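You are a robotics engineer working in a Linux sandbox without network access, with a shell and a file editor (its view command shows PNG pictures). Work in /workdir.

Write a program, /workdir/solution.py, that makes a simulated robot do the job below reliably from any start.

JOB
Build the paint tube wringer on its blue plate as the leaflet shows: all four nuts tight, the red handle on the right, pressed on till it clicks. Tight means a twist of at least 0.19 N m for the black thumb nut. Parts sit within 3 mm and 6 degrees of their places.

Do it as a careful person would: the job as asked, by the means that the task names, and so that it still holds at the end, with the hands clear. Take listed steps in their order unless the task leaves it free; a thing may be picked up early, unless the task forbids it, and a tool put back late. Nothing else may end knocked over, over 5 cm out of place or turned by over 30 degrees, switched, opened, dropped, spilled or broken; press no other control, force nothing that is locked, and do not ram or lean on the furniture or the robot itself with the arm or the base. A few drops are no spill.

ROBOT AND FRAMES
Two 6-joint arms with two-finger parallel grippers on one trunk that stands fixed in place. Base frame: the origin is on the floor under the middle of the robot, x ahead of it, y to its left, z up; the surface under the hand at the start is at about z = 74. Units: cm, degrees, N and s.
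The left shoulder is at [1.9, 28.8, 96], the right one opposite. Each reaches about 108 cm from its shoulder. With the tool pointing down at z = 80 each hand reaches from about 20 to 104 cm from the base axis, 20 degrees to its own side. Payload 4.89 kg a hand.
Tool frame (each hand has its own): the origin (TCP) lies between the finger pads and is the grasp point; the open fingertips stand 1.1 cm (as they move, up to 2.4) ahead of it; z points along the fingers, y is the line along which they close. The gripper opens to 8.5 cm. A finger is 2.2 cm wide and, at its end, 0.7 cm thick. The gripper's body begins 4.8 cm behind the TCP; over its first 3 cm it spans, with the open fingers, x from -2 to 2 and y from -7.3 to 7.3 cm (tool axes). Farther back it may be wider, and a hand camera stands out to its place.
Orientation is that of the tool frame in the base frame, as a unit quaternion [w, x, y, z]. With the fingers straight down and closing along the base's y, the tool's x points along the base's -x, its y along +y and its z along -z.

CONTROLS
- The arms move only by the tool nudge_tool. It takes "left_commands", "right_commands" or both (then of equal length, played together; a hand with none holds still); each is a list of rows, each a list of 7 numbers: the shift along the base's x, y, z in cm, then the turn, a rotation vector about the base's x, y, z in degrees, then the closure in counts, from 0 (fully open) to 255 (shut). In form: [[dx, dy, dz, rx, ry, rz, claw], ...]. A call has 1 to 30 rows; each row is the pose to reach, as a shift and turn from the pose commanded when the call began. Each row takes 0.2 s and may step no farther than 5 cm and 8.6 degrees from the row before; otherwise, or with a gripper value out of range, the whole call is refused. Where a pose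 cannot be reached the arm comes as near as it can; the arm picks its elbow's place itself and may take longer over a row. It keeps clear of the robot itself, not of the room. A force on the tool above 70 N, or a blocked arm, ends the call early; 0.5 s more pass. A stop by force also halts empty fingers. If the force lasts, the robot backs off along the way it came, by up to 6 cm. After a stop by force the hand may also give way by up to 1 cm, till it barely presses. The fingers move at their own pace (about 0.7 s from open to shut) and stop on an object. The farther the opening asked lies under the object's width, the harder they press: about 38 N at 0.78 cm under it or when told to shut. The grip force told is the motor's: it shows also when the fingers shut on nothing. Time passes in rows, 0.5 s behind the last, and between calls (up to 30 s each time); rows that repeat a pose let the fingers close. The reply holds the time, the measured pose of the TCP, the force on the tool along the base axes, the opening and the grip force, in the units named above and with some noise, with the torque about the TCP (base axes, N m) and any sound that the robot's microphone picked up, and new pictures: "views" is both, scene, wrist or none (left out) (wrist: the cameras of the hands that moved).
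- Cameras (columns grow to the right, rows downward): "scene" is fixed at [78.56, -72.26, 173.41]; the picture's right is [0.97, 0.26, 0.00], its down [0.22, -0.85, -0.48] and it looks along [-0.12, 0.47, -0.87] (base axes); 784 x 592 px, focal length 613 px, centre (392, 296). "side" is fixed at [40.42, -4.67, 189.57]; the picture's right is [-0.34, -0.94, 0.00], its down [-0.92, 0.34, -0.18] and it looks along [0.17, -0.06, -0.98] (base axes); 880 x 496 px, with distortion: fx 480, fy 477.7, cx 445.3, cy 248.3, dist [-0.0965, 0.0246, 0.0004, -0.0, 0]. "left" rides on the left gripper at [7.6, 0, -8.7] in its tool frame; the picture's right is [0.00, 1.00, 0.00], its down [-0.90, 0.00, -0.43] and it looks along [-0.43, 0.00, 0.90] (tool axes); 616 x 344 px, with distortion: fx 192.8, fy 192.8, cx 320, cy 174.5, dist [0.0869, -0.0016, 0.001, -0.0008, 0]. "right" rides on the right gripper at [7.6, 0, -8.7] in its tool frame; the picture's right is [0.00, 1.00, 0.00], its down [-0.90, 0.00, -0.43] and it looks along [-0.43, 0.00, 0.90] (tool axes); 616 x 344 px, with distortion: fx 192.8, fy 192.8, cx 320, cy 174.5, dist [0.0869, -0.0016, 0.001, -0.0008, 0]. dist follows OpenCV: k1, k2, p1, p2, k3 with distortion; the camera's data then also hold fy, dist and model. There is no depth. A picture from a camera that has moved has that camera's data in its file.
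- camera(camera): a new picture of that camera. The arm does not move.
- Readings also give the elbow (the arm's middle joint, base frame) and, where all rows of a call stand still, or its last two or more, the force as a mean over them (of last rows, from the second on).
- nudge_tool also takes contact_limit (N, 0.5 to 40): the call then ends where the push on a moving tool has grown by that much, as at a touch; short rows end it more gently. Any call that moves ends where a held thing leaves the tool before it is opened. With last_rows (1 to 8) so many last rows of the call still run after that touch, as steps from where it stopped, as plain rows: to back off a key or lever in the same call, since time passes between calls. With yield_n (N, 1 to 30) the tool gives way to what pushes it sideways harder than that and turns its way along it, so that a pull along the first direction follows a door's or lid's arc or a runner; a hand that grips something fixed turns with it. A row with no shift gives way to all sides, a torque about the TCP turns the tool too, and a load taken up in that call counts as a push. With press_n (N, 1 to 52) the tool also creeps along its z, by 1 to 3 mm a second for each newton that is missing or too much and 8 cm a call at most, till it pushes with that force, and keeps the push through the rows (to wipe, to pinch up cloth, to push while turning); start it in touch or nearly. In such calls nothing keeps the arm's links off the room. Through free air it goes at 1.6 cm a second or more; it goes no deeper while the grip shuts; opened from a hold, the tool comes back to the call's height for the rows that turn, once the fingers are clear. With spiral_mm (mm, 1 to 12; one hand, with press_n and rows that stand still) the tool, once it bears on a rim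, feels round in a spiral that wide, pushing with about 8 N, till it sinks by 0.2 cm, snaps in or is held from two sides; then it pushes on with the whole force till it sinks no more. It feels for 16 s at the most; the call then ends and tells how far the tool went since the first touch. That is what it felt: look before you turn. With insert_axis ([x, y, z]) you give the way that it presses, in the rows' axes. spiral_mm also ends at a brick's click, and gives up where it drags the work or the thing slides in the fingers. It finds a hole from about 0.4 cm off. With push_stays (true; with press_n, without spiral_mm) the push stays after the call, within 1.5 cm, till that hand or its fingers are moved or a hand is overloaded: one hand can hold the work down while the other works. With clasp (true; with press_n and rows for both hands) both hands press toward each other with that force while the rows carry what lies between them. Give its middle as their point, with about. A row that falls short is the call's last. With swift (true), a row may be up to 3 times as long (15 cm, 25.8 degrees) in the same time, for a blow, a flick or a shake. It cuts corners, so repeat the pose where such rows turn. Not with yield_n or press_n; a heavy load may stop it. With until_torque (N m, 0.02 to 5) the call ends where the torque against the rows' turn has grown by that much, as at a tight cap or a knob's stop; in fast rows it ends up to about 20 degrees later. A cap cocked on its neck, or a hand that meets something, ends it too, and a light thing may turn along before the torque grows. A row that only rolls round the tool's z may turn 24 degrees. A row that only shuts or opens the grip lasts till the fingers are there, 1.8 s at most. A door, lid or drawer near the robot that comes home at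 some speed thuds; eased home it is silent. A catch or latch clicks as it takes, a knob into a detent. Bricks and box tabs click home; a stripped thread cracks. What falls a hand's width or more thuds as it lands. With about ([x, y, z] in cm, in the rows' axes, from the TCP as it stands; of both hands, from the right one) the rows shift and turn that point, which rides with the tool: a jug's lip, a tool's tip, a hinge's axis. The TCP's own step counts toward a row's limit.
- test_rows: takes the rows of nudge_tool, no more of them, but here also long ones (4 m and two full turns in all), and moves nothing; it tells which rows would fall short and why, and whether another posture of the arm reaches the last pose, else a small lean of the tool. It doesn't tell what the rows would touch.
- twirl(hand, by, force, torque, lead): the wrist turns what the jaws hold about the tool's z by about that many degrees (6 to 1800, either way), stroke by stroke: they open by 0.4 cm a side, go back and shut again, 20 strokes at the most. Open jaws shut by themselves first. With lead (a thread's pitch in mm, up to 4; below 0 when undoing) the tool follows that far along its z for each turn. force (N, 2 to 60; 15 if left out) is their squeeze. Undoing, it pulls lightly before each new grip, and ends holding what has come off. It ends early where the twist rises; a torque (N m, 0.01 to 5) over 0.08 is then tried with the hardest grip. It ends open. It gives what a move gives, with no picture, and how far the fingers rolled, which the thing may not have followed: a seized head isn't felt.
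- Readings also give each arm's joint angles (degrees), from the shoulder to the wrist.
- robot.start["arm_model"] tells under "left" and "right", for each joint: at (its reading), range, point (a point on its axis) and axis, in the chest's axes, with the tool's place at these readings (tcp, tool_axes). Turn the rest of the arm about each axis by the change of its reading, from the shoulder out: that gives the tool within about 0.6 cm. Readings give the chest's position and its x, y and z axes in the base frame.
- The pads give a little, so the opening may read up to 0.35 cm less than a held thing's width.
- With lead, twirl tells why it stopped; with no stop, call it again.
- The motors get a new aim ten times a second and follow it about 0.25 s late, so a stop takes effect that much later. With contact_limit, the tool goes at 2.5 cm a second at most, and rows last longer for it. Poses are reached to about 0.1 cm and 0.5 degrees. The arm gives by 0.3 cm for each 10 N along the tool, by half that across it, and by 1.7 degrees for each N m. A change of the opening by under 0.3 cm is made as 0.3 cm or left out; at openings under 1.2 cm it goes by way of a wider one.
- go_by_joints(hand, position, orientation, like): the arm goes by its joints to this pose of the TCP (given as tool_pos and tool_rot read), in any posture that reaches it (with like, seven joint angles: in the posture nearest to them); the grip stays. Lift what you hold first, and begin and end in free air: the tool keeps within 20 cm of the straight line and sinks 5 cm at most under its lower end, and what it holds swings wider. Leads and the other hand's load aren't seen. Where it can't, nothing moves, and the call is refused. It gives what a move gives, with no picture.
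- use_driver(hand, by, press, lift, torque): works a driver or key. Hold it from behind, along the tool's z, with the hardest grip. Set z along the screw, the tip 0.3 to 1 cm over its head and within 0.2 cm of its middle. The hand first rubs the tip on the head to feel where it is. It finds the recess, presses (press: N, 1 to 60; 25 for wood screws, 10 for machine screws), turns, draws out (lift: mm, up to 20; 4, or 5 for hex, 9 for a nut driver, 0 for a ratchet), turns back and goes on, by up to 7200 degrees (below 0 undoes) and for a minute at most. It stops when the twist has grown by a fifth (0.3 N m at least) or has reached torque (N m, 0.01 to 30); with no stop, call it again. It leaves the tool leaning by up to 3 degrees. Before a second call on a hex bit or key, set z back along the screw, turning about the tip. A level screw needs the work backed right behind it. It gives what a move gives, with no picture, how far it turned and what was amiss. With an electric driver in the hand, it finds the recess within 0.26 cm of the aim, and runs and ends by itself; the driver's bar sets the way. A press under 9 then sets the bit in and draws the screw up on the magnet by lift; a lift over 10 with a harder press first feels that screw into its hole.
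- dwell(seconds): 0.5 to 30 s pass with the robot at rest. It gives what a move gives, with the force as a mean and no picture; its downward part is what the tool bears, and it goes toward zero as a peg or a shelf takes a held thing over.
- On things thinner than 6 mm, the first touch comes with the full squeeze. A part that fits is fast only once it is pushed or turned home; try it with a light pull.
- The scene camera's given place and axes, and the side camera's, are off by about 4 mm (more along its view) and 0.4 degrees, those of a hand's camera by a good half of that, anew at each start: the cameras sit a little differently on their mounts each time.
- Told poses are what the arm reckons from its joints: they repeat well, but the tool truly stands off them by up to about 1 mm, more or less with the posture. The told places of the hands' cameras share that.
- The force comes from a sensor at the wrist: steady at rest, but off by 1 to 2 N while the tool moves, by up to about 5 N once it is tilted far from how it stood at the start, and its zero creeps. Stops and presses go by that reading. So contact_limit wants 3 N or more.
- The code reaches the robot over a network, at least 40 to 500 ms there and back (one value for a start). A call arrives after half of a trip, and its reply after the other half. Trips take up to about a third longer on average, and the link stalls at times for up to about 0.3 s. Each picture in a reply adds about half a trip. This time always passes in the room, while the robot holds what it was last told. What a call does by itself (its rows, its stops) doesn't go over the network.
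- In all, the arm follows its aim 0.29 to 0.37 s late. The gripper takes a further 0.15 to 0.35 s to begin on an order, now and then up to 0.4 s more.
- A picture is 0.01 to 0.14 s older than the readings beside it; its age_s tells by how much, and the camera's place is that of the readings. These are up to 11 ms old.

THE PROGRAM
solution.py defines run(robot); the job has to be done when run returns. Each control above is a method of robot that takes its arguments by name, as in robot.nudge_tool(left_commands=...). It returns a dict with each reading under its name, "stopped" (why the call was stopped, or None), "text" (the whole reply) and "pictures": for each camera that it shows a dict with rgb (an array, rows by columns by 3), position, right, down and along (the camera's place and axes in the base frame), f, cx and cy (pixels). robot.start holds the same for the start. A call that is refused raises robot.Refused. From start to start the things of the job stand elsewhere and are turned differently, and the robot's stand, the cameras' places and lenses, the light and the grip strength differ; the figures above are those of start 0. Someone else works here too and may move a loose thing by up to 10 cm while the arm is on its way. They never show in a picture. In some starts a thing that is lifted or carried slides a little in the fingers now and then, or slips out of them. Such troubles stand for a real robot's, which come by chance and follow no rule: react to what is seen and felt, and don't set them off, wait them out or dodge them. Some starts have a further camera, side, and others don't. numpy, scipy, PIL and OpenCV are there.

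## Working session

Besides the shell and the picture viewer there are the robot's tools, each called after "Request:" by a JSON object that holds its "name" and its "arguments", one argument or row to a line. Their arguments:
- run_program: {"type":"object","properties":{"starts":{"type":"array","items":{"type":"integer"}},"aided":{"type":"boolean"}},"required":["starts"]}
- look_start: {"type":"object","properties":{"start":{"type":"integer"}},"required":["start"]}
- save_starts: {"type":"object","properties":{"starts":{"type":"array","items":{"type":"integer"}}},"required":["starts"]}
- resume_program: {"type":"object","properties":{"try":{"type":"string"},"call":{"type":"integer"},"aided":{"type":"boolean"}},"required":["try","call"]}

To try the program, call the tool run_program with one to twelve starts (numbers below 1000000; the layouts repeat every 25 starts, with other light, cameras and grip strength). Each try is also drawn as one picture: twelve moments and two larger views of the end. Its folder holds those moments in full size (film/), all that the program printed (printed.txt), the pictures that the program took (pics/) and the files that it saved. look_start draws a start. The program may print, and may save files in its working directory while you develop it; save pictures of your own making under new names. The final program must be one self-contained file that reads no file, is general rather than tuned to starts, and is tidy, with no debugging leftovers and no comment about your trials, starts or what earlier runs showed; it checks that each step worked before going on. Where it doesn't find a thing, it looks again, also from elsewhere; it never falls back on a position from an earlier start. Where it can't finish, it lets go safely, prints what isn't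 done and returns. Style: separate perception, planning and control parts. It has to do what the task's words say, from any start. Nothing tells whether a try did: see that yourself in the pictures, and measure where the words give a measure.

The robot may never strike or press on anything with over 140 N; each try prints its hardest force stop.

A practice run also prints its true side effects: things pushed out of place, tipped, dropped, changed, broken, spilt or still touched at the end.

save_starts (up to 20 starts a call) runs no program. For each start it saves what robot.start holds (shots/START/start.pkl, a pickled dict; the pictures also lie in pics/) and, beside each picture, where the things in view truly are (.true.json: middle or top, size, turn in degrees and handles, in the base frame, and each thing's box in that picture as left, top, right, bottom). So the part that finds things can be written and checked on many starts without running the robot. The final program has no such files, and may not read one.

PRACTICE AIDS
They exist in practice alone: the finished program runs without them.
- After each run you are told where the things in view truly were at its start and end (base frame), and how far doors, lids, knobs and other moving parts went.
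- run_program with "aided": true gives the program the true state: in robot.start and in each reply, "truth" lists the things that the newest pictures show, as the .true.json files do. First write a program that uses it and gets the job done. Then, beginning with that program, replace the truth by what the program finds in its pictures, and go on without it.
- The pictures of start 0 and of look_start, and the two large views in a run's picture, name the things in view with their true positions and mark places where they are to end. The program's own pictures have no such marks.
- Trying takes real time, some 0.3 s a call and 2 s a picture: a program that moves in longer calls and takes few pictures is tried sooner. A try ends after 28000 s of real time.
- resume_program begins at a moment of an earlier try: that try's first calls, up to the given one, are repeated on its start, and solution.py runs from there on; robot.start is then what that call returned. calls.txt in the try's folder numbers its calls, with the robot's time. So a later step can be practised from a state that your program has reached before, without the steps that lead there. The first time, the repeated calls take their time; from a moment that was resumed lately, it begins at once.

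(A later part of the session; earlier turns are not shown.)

```bash
cd /workdir && sed -n 1,400p src/c_perception.py
```

```text
# ======================================================================================
# Perception
# ======================================================================================

class View:
    """A picture with its camera; for a hand's camera also the tool's pose and opening."""

    def __init__(self, picture, camera, tool=None, opening=None):
        self.picture, self.camera, self.tool, self.opening = picture, camera, tool, opening
        self.rgb = picture["rgb"]
        self.focal = np.array([picture["f"], picture.get("fy", picture["f"])])
        self.centre = np.array([picture["cx"], picture["cy"]])
        self.distortion = np.array(picture.get("dist", np.zeros(5)), float)
        self.size = np.array(self.rgb.shape[1::-1])

    @staticmethod
    def told_camera(picture):
        axes = np.column_stack([picture["right"], picture["down"], picture["along"]])
        return pose(picture["position"], Rotation.from_matrix(axes).as_matrix())

    @classmethod
    def from_hand(cls, picture, position, mount, opening):
        tool = pose(position, (cls.told_camera(picture) @ inverse(CAMERA_MOUNT))[:3, :3])
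        return cls(picture, tool @ mount, tool, opening)

    def remounted(self, mount):
        """The same view, given a better estimate of the camera's place on its hand."""
        return View(self.picture, self.tool @ mount, self.tool, self.opening)

    @property
    def eye(self):
        return self.camera[:3, 3]

    def _distort(self, flat):
        k1, k2, p1, p2, k3 = self.distortion
        x, y = flat[..., 0], flat[..., 1]
        r2 = x * x + y * y
        gain = 1 + r2 * (k1 + r2 * (k2 + r2 * k3)) + 2 * p1 * y + 2 * p2 * x
        return np.stack([x * gain + p2 * r2, y * gain + p1 * r2], -1)

    def pixels(self, local):
        """Where points given in the camera's frame show."""
        flat = local[..., :2] / np.maximum(local[..., 2:], 0.01)
        return self._distort(np.clip(flat, -2, 2)) * self.focal + self.centre

    def project(self, points):
        return self.pixels(apply(inverse(self.camera), points))

    def rays(self, pixels):
        flat = wanted = (np.asarray(pixels, float) - self.centre) / self.focal
        for _ in range(25):
            flat = flat + 0.7 * (wanted - self._distort(flat))
        return unit(np.insert(flat, 2, 1.0, axis=-1)) @ self.camera[:3, :3].T

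    def at_height(self, pixels, height):
        rays = self.rays(pixels)
        return self.eye + rays * (height - self.eye[2]) / np.minimum(rays[..., 2:], -1e-3)

    def outline(self, pieces, margin=None):
        """A mask of the pixels that convex pieces cover, and the window that it stands for.

        The window is the whole picture or, with a margin, the pieces' surroundings.
        """
        pixels = self.project(np.vstack(pieces))
        low, high = np.zeros(2, int), self.size
        if margin is not None:
            low = np.clip(pixels.min(0).astype(int) - margin, 0, self.size - 1)
            high = np.clip(pixels.max(0).astype(int) + margin + 2, low + 1, self.size)
        mask = np.zeros((high - low)[::-1], np.uint8)
        pixels = np.round((pixels - low) * 16).astype(np.int32)
        for piece in np.split(pixels, np.cumsum([len(piece) for piece in pieces[:-1]], dtype=int)):
            cv2.fillConvexPoly(mask, cv2.convexHull(piece), 1, shift=4)
        return mask, np.s_[low[1]:high[1], low[0]:high[0]]

    def scale(self, point):
        """Pixels per cm at a point."""
        return self.focal[0] / max((point - self.eye) @ self.camera[:3, 2], 1.0)

    @cached_property
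    def smooth(self):
        return cv2.GaussianBlur(self.rgb.astype(np.float32), (0, 0), 0.6)

    @cached_property
    def hidden(self):
        """A mask of the pixels that the fingers cover."""
        if self.tool is None:
            return np.zeros(self.size[::-1], np.uint8)
        mask, _ = self.outline(finger_solid(round(self.opening, 1)).placed(self.tool))
        mask[-22:] = 1
        return cv2.dilate(mask, np.ones((5, 5), np.uint8))

    @cached_property
    def colours(self):
        """For each colour, how well each pixel has it (0 to 1), judged against the green table."""
        log = np.log(self.smooth + 6)
        red, blue, light = log[..., 0] - log[..., 1], log[..., 2] - log[..., 1], log.mean(-1)
        free = self.hidden == 0
        table = free & (light > 4.2) & (abs(red + 0.12) < 0.17) & (abs(blue + 0.12) < 0.17)
        if table.sum() > 100:
            table &= red + blue < np.percentile((red + blue)[table], 5) + 0.06
            red, blue, light = (layer - np.median(layer[table]) for layer in (red, blue, light))
        plain = rise(red, 0.27, 0.2) * rise(red, -0.12, -0.05) * rise(abs(blue - 0.04), 0.22, 0.15)
        neutral = plain * rise(red + blue, 0.06, 0.12)
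        dark = np.maximum(neutral * rise(light, -0.4, -0.55), plain * rise(light, -0.7, -0.9))
        maps = {
            "table": rise(np.hypot(red, blue), 0.07, 0.04) * rise(light, -0.9, -0.7),
            "grey": neutral * rise(light, -0.62, -0.45),
            "black": dark * rise(blue - red, 0.12, 0.06),
            "yellow": rise(blue, -0.33, -0.48) * rise(red, 0.1, 0.18),
            "red": rise(red, 0.55, 0.75) * rise(blue, -0.45, -0.3),
            "wood": rise(red, 0.14, 0.22) * rise(blue, -0.06, -0.13),
            "blue": rise(blue - red, 0.12, 0.25),
        }
        return {name: (layer * free).astype(np.float32) for name, layer in maps.items()}

    def behind(self, things, height):
        """The view with those parts of the things hidden too that rise above a height."""
        pieces = [np.maximum(piece, (-np.inf, -np.inf, height))
                  for thing in things for piece in thing.pieces if piece[:, 2].max() > height]
        if not pieces:
            return self
        view = copy.copy(self)
        view.hidden = self.hidden | cv2.dilate(self.outline(pieces)[0], np.ones((3, 3)))
        view.colours = {name: layer * (view.hidden == 0) for name, layer in self.colours.items()}
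        return view

    def shows(self, pixels, margin=4):
        """Which of these places lie in the picture and are not hidden."""
        inside = ((pixels >= margin) & (pixels < self.size - margin)).all(-1)
        return inside & (sample(self.hidden, pixels, cv2.INTER_NEAREST) == 0)

    def nearest_edges(self, pixels, normals, reach):
        """For each pixel, the offset to the best edge along its normal, and its strength."""
        steps = np.arange(-reach - 1, reach + 1.01, 0.5)
        lines = pixels[:, None] + steps[:, None] * normals[:, None]
        along = normals[:, None, ::-1] * (1, -1)
        profile = sum(sample(self.smooth, lines + k * along, cv2.INTER_CUBIC) for k in (-1, 0, 1))
        slope = np.linalg.norm(profile[:, 2:] - profile[:, :-2], axis=-1) / 3
        before, here, after, steps = slope[:, :-2], slope[:, 1:-1], slope[:, 2:], steps[2:-2]
        peaks = (here >= before) & (here > after)
        merit = peaks * np.sqrt(here) * np.exp(-0.5 * (steps / (0.8 * reach)) ** 2)
        best = np.arange(len(pixels)), merit.argmax(1)
        bend = np.minimum(before[best] - 2 * here[best] + after[best], -1e-6)
        offsets = steps[best[1]] + np.clip(0.25 * (before[best] - after[best]) / bend, -0.5, 0.5)
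        return offsets, here[best] * peaks[best]


def rise(values, start, end):
    return np.clip((values - start) / (end - start), 0, 1)


def sample(image, pixels, interpolation=cv2.INTER_LINEAR):
    """The image's values at an array of pixels."""
    shape = pixels.shape[:-1] + image.shape[2:]
    if pixels.size == 0:
        return np.zeros(shape, image.dtype)
    grid = pixels.reshape(len(pixels), -1, 2).astype(np.float32)
    return cv2.remap(image, grid, None, interpolation).reshape(shape)


# ---- Fitting solids to the edges in pictures ----

FAINT_EDGE, CLEAR_EDGE = 5, 25


def seen_edges(view, solid, local):
    """The solid's edge points that the view shows, with their pixels and normals there.

    local is the solid's pose in the camera's frame.
    """
    points, tangents = solid.visible_edges(inverse(local)[:3, 3])
    pixels = view.pixels(apply(local, points))
    along = unit(view.pixels(apply(local, points + 0.01 * tangents)) - pixels)
    shown = view.shows(pixels)
    return points[shown], pixels[shown], along[shown, ::-1] * (1, -1)


def align(sightings, spread, reaches=(4, 2.5, 1.5, 1.5)):
    """The parameters that bring solids onto the edges in their pictures.

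    sightings(parameters) lists the arguments of seen_edges for each solid and view; spread
    tells how far from zero each parameter is expected to be.
    """
    spread = np.asarray(spread, float)
    value = np.zeros(len(spread))
    for reach in reaches:
        varied = [sightings(value + 1e-3 * step) for step in np.eye(len(spread))]
        rows = []
        for index, (view, solid, local) in enumerate(sightings(value)):
            points, pixels, normals = seen_edges(view, solid, local)
            if len(points):
                offsets, strength = view.nearest_edges(pixels, normals, reach)
                slopes = [((view.pixels(apply(other[index][2], points)) - pixels) * normals).sum(1)
                          for other in varied]
                weights = np.minimum(strength / CLEAR_EDGE, 1) * (strength > FAINT_EDGE)
                rows.append(np.c_[np.transpose(slopes) / 1e-3, offsets, weights])
        if not rows:
            break
        rows = np.vstack(rows)
        slopes, offsets, weights = rows[:, :-2], rows[:, -2], rows[:, -1]
        step = np.zeros(len(spread))
        for scale in np.geomspace(reach, 0.2 * reach, 8):
            trust = weights ** 2 / (1 + ((offsets - slopes @ step) / scale) ** 2)
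            step = np.linalg.solve(slopes.T * trust @ slopes + np.diag(spread ** -2),
                                   slopes.T * trust @ offsets - value / spread ** 2)
        value = value + step
    return value


def fit(views, solid, place, spread, axes=np.eye(3), **options):
    """The solid's pose, refined; spread is given along and about the columns of axes."""
    def moved(step):
        return nudged(place, np.r_[axes @ step[:3], axes @ step[3:]])

    def sightings(step):
        return [(view, solid, inverse(view.camera) @ moved(step)) for view in views]

    return moved(align(sightings, np.maximum(spread, 1e-5), **options))


def edge_hits(views, solid, place):
    """For each visible point of the solid's edges, how well it lies on an edge of the picture."""
    hits = [np.zeros(0)]
    for view in views:
        points, pixels, normals = seen_edges(view, solid, inverse(view.camera) @ place)
        if len(points):
            offsets, strength = view.nearest_edges(pixels, normals, 2)
            hits.append(np.exp(-0.5 * (offsets / 0.7) ** 2) * np.clip(strength / 12, 0, 1) ** 2)
    return np.concatenate(hits)


def pads_alone(views):
    """A view of the open fingers, with the changing table behind them averaged away."""
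    rgb = np.mean([view.rgb for view in views], axis=0).astype(np.uint8)
    return View({**views[0].picture, "rgb": rgb}, np.eye(4)), pad_solid(views[0].opening)


def rough_mount(views):
    """The camera's place on its hand, from the finger pads alone."""
    view, pads = pads_alone(views)
    offsets = itertools.product((-0.3, 0, 0.3), (-0.3, 0, 0.3), (-1.2, -0.6, 0, 0.6, 1.2))
    places = [fit([view], pads, inverse(CAMERA_MOUNT @ pose(offset)), [0.3, 0.3, 0.5, 0, 0, 0])
              for offset in offsets]
    return inverse(max(places, key=lambda place: edge_hits([view], pads, place).mean()))


def calibrate(views, mount, plate, doubt):
    """The camera's place on its hand and the plate's pose, refined on the plate and the pads.

    doubt tells how far off the plate may be along x, y and z and in its turn.
    """
    def unpack(values):
        return (mount @ pose(values[:3], turn(values[3:6])),
                nudged(plate, np.r_[values[6:9], 0, 0, values[9]]))

    def sightings(values):
        camera, place = unpack(values)
        return [(*pads, inverse(camera))] + [
            (view, PLATE_MARKS, inverse(view.tool @ camera) @ place) for view in views]

    pads = pads_alone(views)
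    return unpack(align(sightings, [0.2] * 3 + [0.4] * 3 + list(doubt), (4, 3, 2, 1.5, 1.5)))


def calibrate_either_way(views, mount, plate):
    """The same for a roughly known plate, whose ramp may be on either side."""
    def evidence(found):
        return rated([view.remounted(found[0]) for view in views], PLATE, found[1]).evidence

    return max((calibrate(views, mount, plate @ pose(rotation=turn(yaw * Z)), (1, 1, 0.1, 3))
                for yaw in (0, 180)), key=evidence)


# ---- Finding things by colour and outline ----

def patches(kind, place):
    """The colours by which a thing is known, each with the convex pieces that show it."""
    pieces = kind.solid.placed(place)
    if kind is CHEEK:  # its sides mirror the table
        return [("grey", [np.c_[p[:, :2], np.full(len(p), p[:, 2].max())] for p in pieces])]
    if kind is GOLD:
        ends = [cylinder(0.42, 1, *span, sides=8) for span in ((-8.4, -4.1), (4.1, 6.7))]
        return [("yellow", pieces[:1]), ("grey", [apply(place, end) for end in ends])]
    if kind in (PLATE, BOARD):
        return [(kind.colour, pieces[:1])]
    return [(kind.colour, pieces)]


def colour_match(view, kind, place, slide=0):
    """How well the view has the thing's colour within its outline and not around it (up to 1).

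    The outline may slide by some cm; the thing's pose for the best match is given too.
    None stands for a thing that the view doesn't show.
    """
    scale = view.scale(place[:3, 3])
    ring, slide = int(np.clip(0.5 * scale, 2, 6)), int(slide * scale)
    total = area = shown = 0
    for colour, pieces in patches(kind, place):
        inside, window = view.outline(pieces, ring + slide)
        if min(inside.shape) < 3:
            return None, place
        kernel = 2 * inside.astype(np.float32) - cv2.dilate(inside, np.ones((2 * ring + 1,) * 2))
        layer = cv2.copyMakeBorder(view.colours[colour][window], *[slide] * 4, cv2.BORDER_CONSTANT)
        total = total + cv2.matchTemplate(layer, kernel, cv2.TM_CCORR)
        area += inside.sum()
        shown += (inside > view.hidden[window]).sum()
    framed = abs(view.project(apply(place, kind.solid.corners)) / view.size - 0.5).max(1) < 0.5
    if shown < 0.5 * area or area < 12 or framed.mean() < 0.85:
        return None, place
    if slide:
        row, column = np.unravel_index(total.argmax(), total.shape)
        middle = np.vstack(patches(kind, place)[0][1]).mean(0)
        moved = view.at_height(view.project(middle) + (column - slide, row - slide), middle[2])
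        place = shifted(place, moved - middle)
    return total.max() / shown, place


def blobs(view, kind, place):
    """Where the kind's colour shows in blobs that could be a thing lying as at place."""
    pieces = patches(kind, place)[0][1]
    middle = np.vstack(pieces).mean(0)
    size = cv2.contourArea(cv2.convexHull(np.vstack(pieces)[:, :2].astype(np.float32)))
    mask = (view.colours[kind.colour] > 0.5).astype(np.uint8)
    _, _, stats, centres = cv2.connectedComponentsWithStats(mask)
    keep = np.flatnonzero(stats[1:, cv2.CC_STAT_AREA] >= 10) + 1
    points = view.at_height(centres[keep], middle[2])
    for point, area in zip(points, stats[keep, cv2.CC_STAT_AREA]):
        if in_work_area(point) and 0.15 < area / view.scale(point) ** 2 / size < 6:
            yield point


def in_work_area(point):
    return 33 < point[0] < 120 and -85 < point[1] < 55


def guesses(view, kind, rests, level, wanted):
    """Rough poses of things of a kind in one view, at places that `wanted` accepts."""
    half_turn = any(np.allclose(symmetry, HALF_TURNS[2]) for symmetry in kind.symmetries)
    step = np.clip(40 / kind.solid.radius, 6, 15)
    found = []
    for rest in rests:
        lying = pose((0, 0, level + kind.height(rest)), rest)
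        yaws = np.arange(0, 180 if half_turn and abs(rest[2, 2]) > 0.9 else 360, step)
        if kind is NUT and abs(rest[2, 2]) > 0.9:
            yaws = [0]
        for point in filter(wanted, blobs(view, kind, lying)):
            slide = 3.0 if kind is CHEEK else 0.4 + 0.25 * kind.solid.radius
            tries = [colour_match(view, kind, pose((*point[:2], 0), turn(yaw * Z)) @ lying, slide)
                     for yaw in yaws]
            scores = np.array([score or 0 for score, _ in tries])
            peaks = (scores >= np.roll(scores, 1)) & (scores >= np.roll(scores, -1))
            for index in sorted(np.flatnonzero(peaks), key=lambda i: -scores[i])[:4]:
                if scores[index] > max(0.3, scores.max() - 0.12):
                    found.append(Thing(kind, tries[index][1], scores[index]))
    return found


def colour_score(views, kind, place):
    return np.mean([colour_match(view, kind, place)[0] or 0 for view in views])


def best_views(views, thing, count=3):
    shown = [view for view in views if colour_match(view, thing.kind, thing.place)[0] is not None]
    return sorted(shown, key=lambda view: thing.apart(view.eye))[:count]


def edge_solid(kind):
    return PLATE_MARKS if kind is PLATE else kind.solid


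def rated(views, kind, place):
    """The thing, scored by how well the views bear it out in colour and edges."""
    views = best_views(views, Thing(kind, place), len(views))
    if not views:
        return Thing(kind, place, 0.0, 0.0)
    colour = max(colour_score(views, kind, place), 0)
    hits = edge_hits(views, edge_solid(kind), place)
    return Thing(kind, place, np.sqrt(colour * hits.sum() / max(len(hits), 40)),
                 np.sqrt(colour) * (hits - 0.35).sum())


def climb(views, kind, place, steps):
    """The pose, moved by such steps and parts of them to where the views have its colour best."""
    best = colour_score(views, kind, place)
    for share in (1, 1, 0.5, 0.25):
        for step in share * np.diag(steps)[np.flatnonzero(steps)]:
            for moved in (nudged(place, step), nudged(place, -step)):
                if (score := colour_score(views, kind, moved)) > best:
                    best, place = score, moved
                    break
    return place


def coincide(a, b, distance):
    """Whether two things are of one kind and so near each other."""
    return a.kind is b.kind and a.apart(b.position) <= distance
```

```bash
cd /workdir && sed -n 400,750p src/c_perception.py
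```

```text
def alike(a, b, distance, angle):
    """Whether two things lie so nearly the same way."""
    axis = a.kind.round_about
    return coincide(a, b, distance) and any(
        angle > (turn_between(twin, b.place) if axis is None else
                 angle_between(twin[:3, :3] @ axis, b.place[:3, :3] @ axis))
        for twin in a.kind.alike(a.place))


def clash(a, b):
    """Whether two things could not both lie where they do."""
    points = apply(inverse(b.place) @ a.place, a.kind.solid.probes)
    return coincide(a, b, 0.5) or b.kind.solid.gap(points, 1) < -0.45


def is_seated(thing, seat):
    """Whether a part that needs no screwing or pressing lies in its seat."""
    return seat.kind not in (NUT, HANDLE) and alike(thing, seat, 0.25, 6)


def overlap(a, b):
    """Whether two things cover much of each other, seen from above."""
    hulls = [cv2.convexHull(apply(thing.place, thing.kind.solid.corners)[:, :2].astype(np.float32))
             for thing in (a, b)]
    return cv2.intersectConvexConvex(*hulls)[0] > 0.35 * min(map(cv2.contourArea, hulls))


def spot(views, kinds, table, wanted=in_work_area, tumbled=False):
    """Things of these kinds that the views show, the surest first."""
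    rough = [(guess, view) for kind in kinds for view in views
             for guess in guesses(view, kind, kind.rests if tumbled else kind.rests[:1],
                                  table + (0.3 if tumbled else kind.stored_at), wanted)]
    tried, found = [], []
    for guess, view in sorted(rough, key=lambda pair: pair[0].apart(pair[1].eye)):
        done = tried + [thing for thing in found if thing.score > 0.55]
        if any(alike(guess, other, 0.7, 20) for other in done):
            continue
        tried.append(guess)
        kind, near = guess.kind, best_views(views, guess) or [view]
        place = guess.place
        loose = 0.4 if tumbled or kind is NUT else 0
        if loose:
            place = at_best_height(near, guess, view.eye, (-0.6, 4.5 if tumbled else 0.9))
        if colour_score(near, kind, place) > 0.2:
            place = climb(near, kind, place, [0.3, 0.3, loose, 0, 0, 15 / kind.solid.radius])
            place = fit(near, edge_solid(kind), place, [0.5, 0.5, loose + 0.05, 0, 0, 8],
                        reaches=(3, 2, 1.5))
            found.append(rated(near, kind, place))
    surest = []
    for thing in sorted(found, key=lambda thing: -thing.score - 0.02 * thing.kind.solid.radius):
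        if thing.score > 0.25 and not any(overlap(thing, other) for other in surest):
            surest.append(thing)
    return sorted(surest, key=lambda thing: -thing.score)


def at_best_height(views, thing, eye, span):
    """The thing's pose, moved along the line of sight from the eye to where all views agree."""
    sight = (thing.position - eye) / (thing.position - eye)[2]
    places = [shifted(thing.place, lift * sight) for lift in sorted(np.arange(*span, 0.3), key=abs)]
    return max(places, key=lambda place: colour_score(views, thing.kind, place))


# ---- Looking closely at one thing ----

FAINT_TINT = 0.035


def refined(views, kind, place):
    """The thing at the nearest pose that fits the views; level, unless it clearly leans."""
    def fitted(start, lean):
        start = climb(views, kind, start, [0.25, 0.25, 0.25, lean, lean, swivel])
        place = fit(views, kind.solid, start, [0.3, 0.3, 0.3, lean, lean, swivel])
        return rated(views, kind, place)

    swivel = min(20 / kind.solid.radius, 8)
    level = kind.levelled(place, within=3)
    leaning = fitted(place, swivel)
    if level is None:
        level = kind.levelled(leaning.place, within=1.5 * swivel)
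    if level is None:
        return leaning
    level = fitted(level, 0)
    return leaning if leaning.evidence > 1.1 * level.evidence else level


def attitudes(kind):
    """Rotations spread over all the ways that a thing of the kind can lie."""
    height = np.linspace(0.99, -0.99, 100)
    around = np.arange(100) * np.pi * (3 - np.sqrt(5))
    directions = np.c_[np.cos(around), np.sin(around), height / np.sqrt(1 - height ** 2)]
    if kind.round_about is not None:
        return [swing(kind.round_about, direction) for direction in directions]
    return [turn(yaw * Z) @ swing(direction, Z) for direction in directions[::2]
            for yaw in range(0, 360, 20)]


def likeliest(views, kind, places, count):
    """Of many rough poses, the few unlike ones that the views' colours favour."""
    chosen = []
    for place in sorted(places, key=lambda place: -colour_score(views, kind, place)):
        if not any(alike(Thing(kind, place), Thing(kind, other), 1, 25) for other in chosen):
            chosen.append(place)
        if len(chosen) == count:
            break
    return chosen


def long_end(views, place):
    """How clearly the gold roller's dull, splined end shows by its tint against both its sides."""
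    axis = apply(place, np.outer(np.linspace(-8.1, -7.0, 6), Y))
    contrasts = []
    for view in views:
        aside = 0.7 * unit(np.cross(axis[0] - view.eye, place[:3, 1]))
        pixels = view.project(axis + np.array([0, -1, 1])[:, None, None] * aside)
        if view.shows(pixels).mean() > 0.5:
            middle, *sides = np.log(sample(view.smooth, pixels) + 6).mean(1)
            contrasts.append(min(np.linalg.norm(step - 0.9 * step.mean())
                                 for step in middle - sides))
    return np.mean(contrasts or [FAINT_TINT])


def right_way_round(views, thing):
    """The thing; the gold roller is turned end for end if its long end shows on the other side."""
    turned = thing.place @ pose(rotation=HALF_TURNS[2])
    if thing.kind is GOLD and long_end(views, turned) > long_end(views, thing.place):
        return replace(thing, place=turned)
    return thing


def locate(views, guess):
    """The exact pose of a thing that two close views show about where it is guessed.

    It is tried as guessed, lying in each of its ways, and leaning in any way.
    """
    kind = guess.kind
    best = refined(views, kind, guess.place)
    for _ in range(2):
        middle = best.position
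        tries = [place for rest in kind.rests for place in likeliest(
            views, kind, [pose(middle, turn(yaw * Z) @ rest) for yaw in range(0, 360, 15)], 3)]
        tries += likeliest(views, kind, [pose(middle, way) for way in attitudes(kind)], 8)
        best = max([best] + [refined(views, kind, place) for place in tries],
                   key=lambda thing: thing.evidence)
        if not 0.3 < best.score < 0.68:
            break
    return right_way_round(views, best)


def in_column(views, seat, top):
    """The part as the views best show it in its seat, or on its way there from a height."""
    tries = [refined(views, seat.kind, shifted(seat.place, lift * Z))
             for lift in np.arange(0, top + 0.4 - seat.position[2], 0.4)]
    return right_way_round(views, max(tries, key=lambda thing: thing.evidence))


def lacks_hole(views, thing):
    """Whether no dark hole shows where one faces the camera, as in a lid that looks like a nut."""
    darkness = []
    for view, (centre, normal, radius) in itertools.product(views, thing.kind.solid.holes):
        middle, facing = apply(thing.place, centre), thing.place[:3, :3] @ normal
        if unit(view.eye - middle) @ facing > 0.6:
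            points = np.vstack([middle, middle + 1.8 * radius * spokes_round(facing)])
            inside, *around = sample(view.smooth, view.project(points)).mean(1) + 6
            darkness.append(np.log(np.median(around) / inside))
    return max(darkness, default=1) < 0.4


def seen_again(views, thing):
    """The thing as newer views show it, if it has stayed about where it was."""
    place = fit(views, thing.kind.solid, thing.place, [0.15, 0.15, 0.01, 0, 0, 1.5],
                reaches=(3, 2, 1.5))
    hits = edge_hits(views, thing.kind.solid, place)
    return Thing(thing.kind, place, hits.sum() / max(len(hits), 40))


def in_fingers(view, kind, held):
    """The pose in the tool's frame of a part that is held about so."""
    place = fit([view], kind.solid, view.tool @ held, [0.3, 0.03, 0.3, 0.3, 4, 0.3],
                view.tool[:3, :3], reaches=(4, 3, 2, 1.5))
    return inverse(view.tool) @ place


def slide(view, kind, before):
    """How far a held part has slid along the fingers, judged across the line of sight."""
    fits = [in_fingers(view, kind, shifted(before, down * Z)) for down in (0, 0.35, 0.7, 1.05)]
    hits = [edge_hits([view], kind.solid, view.tool @ held).sum() for held in fits]
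    now = fits[np.argmax(np.multiply(hits, (1.15, 1, 1, 1)))]
    sight = unit(now[:3, 3] - apply(inverse(view.tool), view.eye))
    across = unit(Z - sight[2] * sight)
    return (now[:3, 3] - before[:3, 3]) @ across / across[2]


# ---- What is known of the table ----

class Floor:
    """A map of the table top: where it is bare, and how high unknown things may stand on it.

    Large things, such as the leaflet and the wall, are taken to rise steeply from their foot.
    """

    CELL, CORNER, SHAPE = 0.5, np.array([35, -85]), np.array([180, 290])
    BARE, WOOD, FOREIGN, COVERED, UNSEEN = range(5)

    def __init__(self, level):
        self.level = level
        corners = np.moveaxis(np.indices(self.SHAPE), 0, -1) * self.CELL + self.CORNER
        self.points = np.insert(corners, 2, level, axis=-1)
        self.cells = np.full(self.SHAPE, self.UNSEEN, np.uint8)
        self.large, self.heights = np.zeros(self.SHAPE, bool), np.zeros(self.SHAPE)

    def update(self, views, things):
        seen = np.min([self._cells_in(view, things) for view in views], axis=0)
        settled = self.large | (self.cells == self.BARE)
        kept = (seen == self.UNSEEN) | (seen == self.COVERED) & settled
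        self.cells = np.where(kept, self.cells, seen)
        foreign = self.cells == self.FOREIGN
        dense = cv2.blur(foreign + 0.5 * (self.cells == self.WOOD), (41, 13)) > 0.8
        large = ~opened(~foreign, (7, 21)) & (cv2.dilate(np.uint8(dense), np.ones((13, 41))) > 0)
        self.large = opened(large, (1, 11)) & (np.cumsum(self.cells == self.BARE, axis=0) > 40)
        widened = cv2.dilate(np.uint8(self.large), np.ones((1, 5)))
        self.heights = np.max([0.8 * opened(self.cells == self.WOOD, (3, 3)),
                               3.5 * opened(foreign & ~self.large, (3, 3)),
                               2.4 * self.CELL * np.cumsum(widened, axis=0)], axis=0)

    def _cells_in(self, view, things):
        known, _ = view.outline([piece for thing in things for piece in thing.pieces])
        known = cv2.dilate(known, np.ones((7, 7))) > 0
        picture = np.select([view.colours["table"] > 0.5, known, view.colours["wood"] > 0.5],
                            [self.BARE, self.COVERED, self.WOOD], self.FOREIGN).astype(np.uint8)
        pixels = view.project(self.points)
        shown = view.shows(pixels) & (unit(self.points - view.eye)[..., 2] < -0.4)
        return np.where(shown, sample(picture, pixels, cv2.INTER_NEAREST), self.UNSEEN)

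    def at(self, layer, points):
        index = np.clip(np.round((points[..., :2] - self.CORNER) / self.CELL), 0, self.SHAPE - 1)
        return layer[tuple(np.moveaxis(index.astype(int), -1, 0))]


def opened(mask, size):
    """The mask without its specks."""
    return cv2.morphologyEx(mask.astype(np.uint8), cv2.MORPH_OPEN, np.ones(size)) > 0


class Bench:
    """All that is known to stand on the table."""

    def __init__(self, plate):
        self.plate, self.level = plate, plate.position[2]
        self.fixed, self.loose, self.mistaken = [plate], [], []
        self.leads = []  # all sightings of the part that is being looked for
        self.blocked = []  # tool poses on the way to which the hand met something
        self.floor = Floor(self.level)

    @property
    def things(self):
        return self.fixed + self.loose

    @property
    def headroom(self):
        """A height that clears every loose part, wherever it may have been put meanwhile."""
        tops = [piece[:, 2].max() for thing in self.loose for piece in thing.pieces]
        return max(tops + [self.level + 4]) + 1.2

    def missing(self, kind):
        return kind.count - sum(thing.kind is kind for thing in self.things)

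    def take_stock(self, views):
        """Enter the board, the parts and the rollers' cradle."""
        self.floor.update(views, self.fixed)
        self.fixed += [board for board in spot(views, [BOARD], self.level) if board.score > 0.5][:1]
        self.admit(spot(views, PARTS, self.level))
        rollers = [thing for thing in self.loose if thing.kind in (SILVER, GOLD)]
        if len(rollers) == 2 and abs(rollers[0].apart(rollers[1].position) - 5.7) < 0.7:
            x, y, _ = (rollers[0].position + rollers[1].position) / 2
            self.fixed.append(Thing(CRADLE, pose((x, y, self.level), rollers[0].place[:3, :3])))
        self.floor.update(views, self.things)

    def search(self, views, kind):
        """Enter parts of a kind that are missing, however they lie, also on top of the work."""
        def over_plate(point):
            return np.linalg.norm((point - self.plate.position)[:2]) < 10

        self.leads += spot(views, [kind], self.level, tumbled=True)
        self.leads += spot(views, [kind], self.level + 5, over_plate, tumbled=True)
        self.admit(self.leads)
        self.floor.update(views, self.things)

    def admit(self, sighted):
        """Enter the likeliest of the sighted parts, as far as such parts are missing."""
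        for thing in sorted(sighted, key=self.promise, reverse=True):
            known = any(other.kind.solid.distance(apply(inverse(other.place), thing.position)) < 0.1
                        or coincide(thing, other, 1.2) for other in self.things + self.mistaken)
            if self.missing(thing.kind) > 0 and self.promise(thing) > 0.25 and not known:
                self.loose.append(thing)

    def promise(self, thing):
        """A sighting's score, less for one far off, on the leaflet or inside another thing."""
        around = thing.position[:2] + circle(2.5, sides=8)
        on_leaflet = min(2 * self.floor.at(self.floor.large, around).mean(), 1)
        far_off = thing.apart(self.plate.position) > 50
        inside = any(clash(thing, other) for other in self.things)
        return thing.score - 0.3 * max(on_leaflet, far_off) - 0.2 * inside

    def reconsider(self, kind):
        """Give the sightings that seemed mistaken another chance."""
        self.leads += [thing for thing in self.mistaken if thing.kind is kind]
        self.mistaken.clear()

    def others(self, thing):
        return [other for other in self.things if other is not thing]

    def neighbours(self, thing):
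        """The loose things that may be in the way of taking this one, the nearest first."""
        gaps = {other: other.apart(thing.position) - other.kind.solid.radius
                for other in self.loose if other is not thing}
        return sorted((other for other in gaps if gaps[other] < thing.kind.solid.radius + 4),
                      key=gaps.get)

    def unmasked(self, views, thing):
        """The views without what hides the thing in them."""
        return [view.behind(self.others(thing), thing.position[2] + 0.3) for view in views]

    def clearance(self, shapes, without=None, far=2.0):
        """How near the shapes come to the table or to anything on it (`far` at most)."""
        least = far
        for solid, place in shapes:
            points = apply(place, solid.probes)
            ground = self.level + self.floor.at(self.floor.heights, points)
            least = min(least, (points[:, 2] - ground).min() + 0.15)
            low, high = points.min(0) - far, points.max(0) + far
            for thing in self.others(without):
                other = thing.kind.solid
                if thing.apart(np.clip(thing.position, low, high)) < other.radius:
                    local = inverse(thing.place) @ place
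                    least = min(least, other.gap(apply(local, solid.probes), far),
                                solid.gap(apply(inverse(local), other.probes), far))
        return least

    def free_spots(self):
        """A grid of points on the table, and how much bare room there is around each."""
        free = (self.floor.heights == 0) & (self.floor.cells < Floor.COVERED)
        free = (~opened(~free, (2, 2))).astype(np.uint8)
        for thing in self.things:
            cells = (np.vstack(thing.pieces)[:, :2] - Floor.CORNER) / Floor.CELL
            cv2.fillConvexPoly(free, cv2.convexHull(cells[:, ::-1].astype(np.int32)), 0)
        room = cv2.distanceTransform(free, cv2.DIST_L2, 5) * Floor.CELL
        return self.floor.points[::4, ::4].reshape(-1, 3), room[::4, ::4].ravel()
```

```bash
cd /workdir && cat src/d_planning.py
```

```text
# ======================================================================================
# Planning
# ======================================================================================

STANDOFF = 4.0
STEEPEST = 62
MARGINS, TIGHTEST = (0.34, 0.22), 0.04


class Trouble(Exception):
    """A step did not go as planned."""


class Lost(Trouble):
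    """A part was not found although the whole table was searched."""


def hand_pose(position, yaw=0.0, pointing=-Z):
    """A tool pose: turned by yaw about the vertical, then swung to point as asked."""
    return pose(position, swing(-Z, pointing) @ turn(yaw * Z) @ DOWN)


def backed(tool, distance=STANDOFF):
    return tool @ pose(-distance * Z)


def lean(tool):
    return angle_between(tool[:3, 2], -Z)


PARKED = {"left": hand_pose((45, 48, TABLE + 38)), "right": hand_pose((50, -55, TABLE + 34))}


def survey_poses(side, yaw):
    """Poses from which a hand's camera sees its side of the table, lane by lane."""
    lane, poses = [(49, 0), (60, 0), (72, 0), (82, 25)], []
    for y in (20,) if side == "left" else (-13, -46):
        poses += [hand_pose((x, y, TABLE + 23), yaw, turn(-slant * Y) @ -Z) for x, slant in lane]
        lane.reverse()
    return poses


def plate_poses(plate):
    """Poses from which the right hand's camera sees the plate and its studs from all sides."""
    return [hand_pose(plate.position + offset, yaw) for offset, yaw in (
        ((0, 0, 15), -100), ((3, -4, 13), 0), ((3, 4, 13), 0), ((0, 0, 15), 100))]


class Reach:
    """Which tool poses an arm can take, and how its wrist gets from one to another."""

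    def __init__(self, start, side):
        model = start["arm_model"][side]
        points = np.array(model["point"]) + start["chest position"]
        across, wrist_axis = np.array(model["axis"])[[1, 6]]
        tcp = np.array(model["tcp"]) + start["chest position"]
        wrist = points[6] + wrist_axis * ((points[5] - points[6]) @ wrist_axis)
        self.pivot = points[0]
        self.offset = (wrist - self.pivot) @ across
        self.hand, self.forehand = np.linalg.norm(wrist - [tcp, points[5]], axis=1)
        self.stretch = sum(np.linalg.norm(np.cross(b - a, across))
                           for a, b in ((points[1], points[3]), (points[3], points[4])))

    def _wrist(self, tool):
        """The wrist's place from the pivot, the normal of the arm's plane, and the way back."""
        wrist = tool[:3, 3] - self.hand * tool[:3, 2] - self.pivot
        span = max(np.hypot(*wrist[:2]), abs(self.offset))
        across = turn((heading(wrist) - np.degrees(np.arcsin(self.offset / span))) * Z) @ Y
        return wrist, across, unit(np.cross(across, tool[:3, 2]))

    def links(self, tool):
        """The solids of the wrist's joints and of the forearm, with their poses."""
        wrist, across, back = self._wrist(tool)
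        joint, sideways = wrist + self.forehand * back, -np.sign(self.offset) * across
        homeward = (joint @ across) * across - joint
        bend = np.degrees(np.arccos(min(np.linalg.norm(homeward) / self.stretch, 1)))
        to_elbow = turn(bend * across) @ unit(homeward)

        def frame(point, along):
            axes = np.column_stack([sideways, along, np.cross(sideways, along)])
            return pose(self.pivot + point, axes)

        return [(WRIST_JOINTS, frame(wrist, back)), (FOREARM, frame(joint, to_elbow))]

    def posture(self, tool):
        """How far the elbow is from straight (cm), and the turn of the last joint."""
        wrist, across, back = self._wrist(tool)
        spare = self.stretch - np.linalg.norm(np.cross(wrist + self.forehand * back, across))
        return spare, heading(back @ tool[:3, :2])

    def allows(self, *tools, slack=1.0):
        return all(slack < spare < self.stretch - 25 and abs(twist) < 172 - 5 * slack
                   for spare, twist in map(self.posture, tools))

    def drawn_in(self, tool):
        """The pose, moved toward the arm's pivot as far as is needed to reach it."""
        inward = unit((self.pivot - tool[:3, 3]) * (1, 1, 0))
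        for _ in range(20):
            if self.posture(tool)[0] < 1.0:
                tool = shifted(tool, inward)
        return tool

    def yaw(self, tool):
        """The yaw of hand_pose, counted the way that the last joint can turn."""
        upright = swing(tool[:3, 2], -Z) @ tool[:3, :3] @ DOWN
        guess = heading(tool[:3, 3] - self.pivot) + self.posture(tool)[1]
        return guess + wrapped(heading(upright[:, 0]) - guess)

    def line(self, start, end, shift_step, turn_step):
        """Poses from start to end, no farther apart than the steps."""
        def at(share):
            between = (1 - share) * start + share * end
            return hand_pose(between[:3, 3], yaws @ (1 - share, share), between[:3, 2])

        yaws = np.array([self.yaw(start), self.yaw(end)])
        angle = 8 * max(turn_between(at(k / 8), at((k + 1) / 8)) for k in range(8))
        length = np.linalg.norm(end[:3, 3] - start[:3, 3])
        count = int(np.ceil(max(length / shift_step, angle / turn_step, 1)))
        return [at(k / count) for k in range(1, count + 1)]


@dataclass(eq=False)
class Grasp:
    """A way to hold a part. `held` is the part's pose in the tool's frame."""

    kind: Kind
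    held: np.ndarray
    width: float
    fit_for_seat: bool
    spare: float  # how much farther the fingers may reach over the part
    gap: float = 0.7  # how much wider than the part they come
    leeway: float = 0.0  # how much higher than planned the part may be let go

    @property
    def opening(self):
        return round(min(self.width + self.gap, WIDEST), 1)

    def tool(self, place):
        return place @ inverse(self.held)

    def firmer(self, tool):
        """Deeper and wider forms of the grasp with their tool poses, down to the grasp itself."""
        depths = np.linspace(self.spare, 0, 1 + round(self.spare / 0.15))
        for deeper, gap in itertools.product(depths, (1.2, self.gap)):
            yield (replace(self, held=shifted(self.held, -deeper * Z), gap=gap),
                   backed(tool, -deeper))

    def laying(self, rest):
        """The tool's pose that lays the part at the origin in this way; None if it can't."""
        tool = self.tool(pose(self.kind.height(rest) * Z, rest))
        if lean(tool) > STEEPEST:
            return None
        fingers = [finger_solid(round(width, 1)).corners for width in (self.width, self.opening)]
        lacking = max(0, 0.1 - apply(tool, np.vstack(fingers))[:, 2].min())
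        tool = shifted(tool, lacking * Z)
        low = lacking <= self.kind.hop + self.leeway
        return tool if low and apply(tool, WRIST.corners)[:, 2].min() > 0.3 else None

    def can_lay(self, rest):
        return self.laying(rest) is not None

    def closed_on(self, held):
        """The grasp that results when the fingers square up a part that lies so between them."""
        x, _, z = held[:3, 3] - self.held[:3, 3]
        pitch = turn_vector(held[:3, :3] @ self.held[:3, :3].T)[1]
        return replace(self, held=nudged(self.held, np.array([x, 0, z, 0, pitch, 0])), leeway=0.25)


def grasps(thing):
    """The ways to pinch a thing with the very fingertips, each with its cost and tool pose."""
    kind, found = thing.kind, []
    for twin, site in itertools.product(kind.alike(unrolled(thing)), kind.sites):
        for roll, pitch in itertools.product(site.rolls, range(0, 360, 5)):
            frame = twin if site.axis is None else twin @ pose(rotation=turn(roll * site.axis))
            pointing = turn(pitch * site.across) @ (X if site.across is Z else -Z)
            slant = angle_between(frame[:3, :3] @ pointing, -Z)
            if slant > STEEPEST:
                continue
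            cost = angle_between(pointing, -Z) + 0.7 * slant + 8 * kind.sites.index(site)
            for closing, aside in itertools.product((site.across, -site.across), (0, -0.8, 0.8)):
                straight = site is kind.sites[0] and pitch == aside == 0
                most = kind.depth if straight else 0.75
                least = most - 0.3 if straight else 0.2 if aside else kind.shallowest
                axes = np.column_stack([np.cross(closing, pointing), closing, pointing])
                ahead = least + site.extra_depth(roll) - tip_ahead(site.width)
                grip = pose(site.point + axes @ (aside, 0, ahead), axes)
                grasp = Grasp(kind, inverse(grip), site.width, straight, most - least)
                found.append((cost + 60 * abs(aside), grasp, frame @ grip))
    return found


def unrolled(thing):
    """The thing's pose; a round one is rolled so that its line of closing is level."""
    kind, rotation = thing.kind, thing.place[:3, :3]
    if kind.round_about is None:
        return thing.place
    level = np.cross(Z + 0.001 * X, rotation @ kind.round_about)
    across = rotation @ kind.sites[0].across
    roll = np.degrees(np.arctan2(np.cross(across, level) @ rotation @ kind.round_about,
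                                 across @ level))
    return thing.place @ pose(rotation=turn(roll * kind.round_about))


class Planner:
    """Plans the moves of one arm among the things on the bench."""

    def __init__(self, bench, reach, builders_reach):
        self.bench, self.reach, self.builders_reach = bench, reach, builders_reach

    def shapes(self, tool, opening, grasp=None):
        shapes = [(finger_solid(round(opening, 1)), tool), (WRIST, tool), *self.reach.links(tool)]
        return shapes + ([(grasp.kind.solid, tool @ grasp.held)] if grasp else [])

    def clearance(self, tool, opening, grasp=None, without=None):
        return self.bench.clearance(self.shapes(tool, opening, grasp), without)

    def lowest(self, tool, opening, grasp=None):
        return min(apply(place, solid.corners)[:, 2].min()
                   for solid, place in self.shapes(tool, opening, grasp))

    def route(self, start, goal, opening, grasp=None):
        """Two poses by which the way to the goal leads clear of everything: up and across."""
        ends = (start, goal)
        height = max(start[2, 3], goal[2, 3])
        if np.linalg.norm(start[:2, 3] - goal[:2, 3]) > 8:
            hang = max(end[2, 3] - self.lowest(end, opening, grasp) for end in ends)
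            height = max(height, self.bench.headroom + hang)
        margins = [min(0.8, self.clearance(end, opening, grasp) - 0.15) for end in ends]
        fronts = np.inf, self.bench.plate.position[0]  # the second keeps off the leaflet
        for front, lift in itertools.product(fronts, (0, 2, 4, 7, 11)):
            up, over = (self.reach.drawn_in(pose((min(end[0, 3], front), end[1, 3], height + lift),
                                                 end[:3, :3])) for end in ends)
            legs = [(start, up, margins[0]), (up, over, 1.0), (over, goal, margins[1])]
            if all(self.reach.allows(tool, slack=0.2)
                   and self.clearance(tool, opening, grasp) > margin
                   for a, b, margin in legs for tool in self.reach.line(a, b, 2.0, 12)):
                return up, over
        raise Trouble("there is no clear way for the arm")

    def way_back(self, tool):
        """Poses by which the empty hand draws back until its fingers are free to open and shut."""
        ways = [[backed(tool, back)] for back in np.arange(0, STANDOFF + 0.1, 0.5)]
        ways += [[backed(tool), shifted(backed(tool), up * Z)] for up in np.arange(0.5, 9, 0.5)]
        ways = [list(map(self.reach.drawn_in, way)) for way in ways]
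        return next((way for way in ways if self.clearance(way[-1], WIDEST) > 1
                     and self.clearance(way[-1], 0) > 0.5), ways[-1])

    def can_carry(self, grasp, tool, ends, without):
        """Whether a part can go from the tool's pose through these, no tighter than it lies."""
        margin = min(self.clearance(tool, grasp.width, grasp, without), 0.1) - 0.15
        starts = [shifted(tool, 0.5 * Z), *ends]
        return all(self.reach.allows(step, slack=0.2)
                   and self.clearance(step, grasp.width, grasp, without) > margin
                   for leg in zip(starts, ends) for step in self.reach.line(*leg, 0.5, 12))

    def way_out(self, tool, grasp, without=None):
        """The nearest pose from which a held part can be lifted straight up, if there is one."""
        shifts = [0 * X] + [far * spoke for far in (1.5, 3, 5) for spoke in spokes_round(Z)[::2]]
        for out in (shifted(tool, shift + 0.5 * Z) for shift in shifts):
            above = self.reach.drawn_in(shifted(out, 6 * Z))
            if self.can_carry(grasp, tool, [out, above], without):
                return out
        return None

    def ways_to_touch(self, thing):
        """Tool poses at which the tips of the shut fingers rest on the thing's top."""
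        top = outermost(np.vstack(thing.pieces), Z)
        outward = heading(top - self.reach.pivot)
        for slant, yaw in itertools.product((0, 15, 30, 45), (0, 90, -90, 45, -45)):
            tool = hand_pose((0, 0, 0), outward + yaw, turn(outward * Z) @ turn(-slant * Y) @ -Z)
            tool = shifted(tool, top - outermost(apply(tool, pad_solid(0).corners), -Z))
            steps = [shifted(tool, up * Z) for up in (0, 1.5, 3)]
            if self.reach.allows(*steps) and all(
                    self.clearance(step, 0, without=thing) > 0.3 for step in steps):
                yield tool

    def way_to_drag(self, thing):
        """A pose from which the fingertips can draw the thing into the open, and the shift."""
        spots, room = self.bench.free_spots()
        shifts = (spots[room > thing.kind.solid.radius + 3] - thing.position) * (1, 1, 0)
        inward = unit(self.builders_reach.pivot - thing.position)
        shifts = sorted(shifts, key=lambda shift: np.linalg.norm(shift) - 0.5 * shift @ inward)
        for shift, tool in itertools.product(shifts[:40], self.ways_to_touch(thing)):
            touch = Grasp(thing.kind, inverse(tool) @ thing.place, 0, False, 0)
            if self.can_carry(touch, tool, [shifted(tool, shift + 0.5 * Z)], thing):
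                return tool, shift
        return None

    def rings(self, thing):
        """Sets of poses from which the hand's camera sees the thing, the closest set first.

        Each maps a yaw to the pose and to the share of the thing that is hidden from there.
        """
        outward = heading(thing.position - self.reach.pivot)
        for slant, distance in itertools.product((0, 15, 30, 45), (8, 10.5, 13, 16)):
            pointing = turn(outward * Z) @ turn(-slant * Y) @ -Z
            tools = {yaw: hand_pose(thing.position - distance * pointing, outward + yaw, pointing)
                     for yaw in range(-150, 151, 30)}
            yield {yaw: (tool, self._hidden_share(thing, tool)) for yaw, tool in tools.items()
                   if self.reach.allows(tool) and self.clearance(tool, WIDEST) > 1.5
                   and self.lowest(tool, WIDEST) > self.bench.headroom - 0.5}

    def viewpoints(self, thing, now):
        """Two poses that show the thing from different sides; none if it is out of reach."""
        yaw_now = self.reach.yaw(now) - heading(thing.position - self.reach.pivot)
        for ring in self.rings(thing):
            costs = {(a, b): 400 * (ring[a][1] + ring[b][1]) + abs(abs(a - b) - 120)
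                     + 0.2 * abs(yaw_now - a) + 0.3 * abs(b)
                     for a in ring for b in ring if 90 <= abs(a - b) <= 150}
            if costs:
                return [ring[yaw][0] for yaw in min(costs, key=costs.get)]
        return []

    def seat_views(self, seat):
        """Poses above the studs from which the hand's camera looks across a cheek into a seat."""
        above = (*seat.position[:2], self.bench.level + STUD_TOP + 3)
        tools = [hand_pose(above, heading(seat.place[:3, 0]) + yaw) for yaw in (90, -90, 75, -75)]
        return list(filter(self.reach.allows, tools))

    def overlooks(self, point):
        """Poses from which the hand's camera sees the table around a point, from three sides."""
        outward, tools = heading(point - self.reach.pivot), []
        for yaw in (-110, 0, 110):
            for back in range(0, 30, 4):
                above = np.r_[point[:2], self.bench.level + 15] - back * (turn(outward * Z) @ X)
                tool = hand_pose(above, outward + yaw)
                if self.reach.allows(tool) and self.clearance(tool, WIDEST) > 1.5:
                    tools.append(tool)
                    break
        return tools

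    def _hidden_share(self, thing, tool):
        eye = apply(tool, CAMERA_MOUNT[:3, 3])
        points = apply(thing.place, 0.8 * thing.kind.solid.probes[::3])
        hidden = np.zeros(len(points), bool)
        for other in self.bench.others(thing):
            if other.apart(thing.position) < other.kind.solid.radius + 12:
                local = inverse(other.place)
                hidden |= other.kind.solid.hides(apply(local, points), apply(local, eye))
        return hidden.mean()

    def can_take(self, thing, grasp, tool, margin):
        return (self.lowest(tool, grasp.width) > self.bench.level + margin - 0.15
                and self.reach.allows(tool, shifted(tool, 2 * Z), backed(tool))
                and not any(np.linalg.norm(tool - other) < 1 for other in self.bench.blocked)
                and self.clearance(tool, grasp.width, without=thing) > margin
                and all(self.clearance(backed(tool, back), grasp.opening) > margin
                        for back in (0, 2, STANDOFF))
                and self.way_out(tool, grasp, thing) is not None)

    def ways_to_take(self, thing, suits, margins=MARGINS):
        """The grasps that suit and are clear of other things, with their tool poses, best first."""
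        options = [(cost + 0.02 * abs(self.reach.posture(tool)[1]), grasp, tool)
                   for cost, grasp, tool in grasps(thing) if suits(grasp)]
        options.sort(key=lambda option: option[0])
        for margin, (_, least, tool) in itertools.product(margins, options):
            if self.can_take(thing, least, tool, margin):
                yield next(way for way in least.firmer(tool)
                           if suits(way[0]) and self.can_take(thing, *way, margin - 1e-6))

    def grasp_for_seat(self, thing):
        """A grasp by which the thing can go straight into its seat, and the tool's pose."""
        return next(self.ways_to_take(thing, lambda grasp: grasp.fit_for_seat), None)

    def grasp_to_shift(self, thing):
        """A grasp by which the thing can be set down handier, as nearly upright as can be."""
        kind = thing.kind
        for margins, rest in itertools.product((MARGINS, [TIGHTEST]), kind.lays):
            if kind.tilt(rest) < kind.tilt(thing.place) + 40:
                ways = self.ways_to_take(thing, lambda grasp: grasp.can_lay(rest), margins)
                for grasp, tool in itertools.islice(ways, 6):
                    if self.set_down_pose(grasp, tool, [rest]) is not None:
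                        return replace(grasp, fit_for_seat=False), tool
        return None

    def can_right(self, thing):
        """Whether the thing stands upright or can be brought nearer to that in one go."""
        kind, tilt = thing.kind, thing.kind.tilt(thing.place)
        better = [rest for rest in kind.lays if kind.tilt(rest) < tilt - 30]
        return tilt < 80 or any(self.ways_to_take(
            thing, lambda grasp: any(map(grasp.can_lay, better)), margins=[0.4]))

    def handy_spots(self, kind, now):
        """Some bare spots that the building arm reaches: roomy ones near plate and hand first."""
        plate = self.bench.plate.position
        spots, room = self.bench.free_spots()
        to_plate, to_hand = (np.linalg.norm(spots - point, axis=1) for point in (plate, now[:3, 3]))
        spare = room - kind.solid.radius
        usable = (spare > 1.5) & (spots[:, 0] < plate[0] + 2) & (to_plate < 40)
        costs = to_hand + 2 * to_plate + 40 * np.maximum(4.5 - spare, 0)
        apart = []
        for point in spots[usable][np.argsort(costs[usable])]:
            if (len(apart) < 8 and all(np.linalg.norm(point - other) > 5 for other in apart)
                    and self.builders_reach.allows(hand_pose(point + 10 * Z), slack=3)):
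                apart.append(point)
        return apart

    def set_down_pose(self, grasp, now, rests):
        """A tool pose that lays the held part on bare table, so that work on it can go on."""
        for rest in filter(grasp.can_lay, rests):
            for tool in itertools.islice(self.ways_to_lay(grasp, rest, now), 16):
                if self.can_right(Thing(grasp.kind, tool @ grasp.held)):
                    return tool
        return None

    def ways_to_lay(self, grasp, rest, now):
        """Tool poses that lay the held part on the table in this way, the nearest first."""
        for point in self.handy_spots(grasp.kind, now):
            tools = [pose(point, turn(yaw * Z)) @ grasp.laying(rest) for yaw in range(0, 360, 30)]
            tools.sort(key=lambda tool: abs(self.reach.yaw(tool) - self.reach.yaw(now)))
            yield from (tool for tool in tools if self.can_leave(grasp, tool))

    def can_leave(self, grasp, tool):
        """Whether there is room to lower the held part to this pose and to let go of it."""
        return (self.reach.allows(tool, shifted(tool, 3 * Z), backed(tool), slack=3)
                and self.clearance(shifted(tool, 0.3 * Z), grasp.opening, grasp) > 0.3
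                and self.clearance(shifted(tool, 3 * Z), grasp.opening, grasp) > 1)

    def seat_pose(self, grasp, seat, now):
        """The tool's pose when the held part is in its seat."""
        tools = [grasp.tool(twin) for twin in grasp.kind.alike(seat)]
        tools = [tool for tool in tools if lean(tool) < 25 and self.reach.allows(tool)]
        if not tools:
            raise Trouble(f"the seat of the {grasp.kind.name} is out of reach")
        return min(tools, key=lambda tool: abs(self.reach.posture(tool)[1])
                   + 0.2 * abs(self.reach.yaw(tool) - self.reach.yaw(now)))
```

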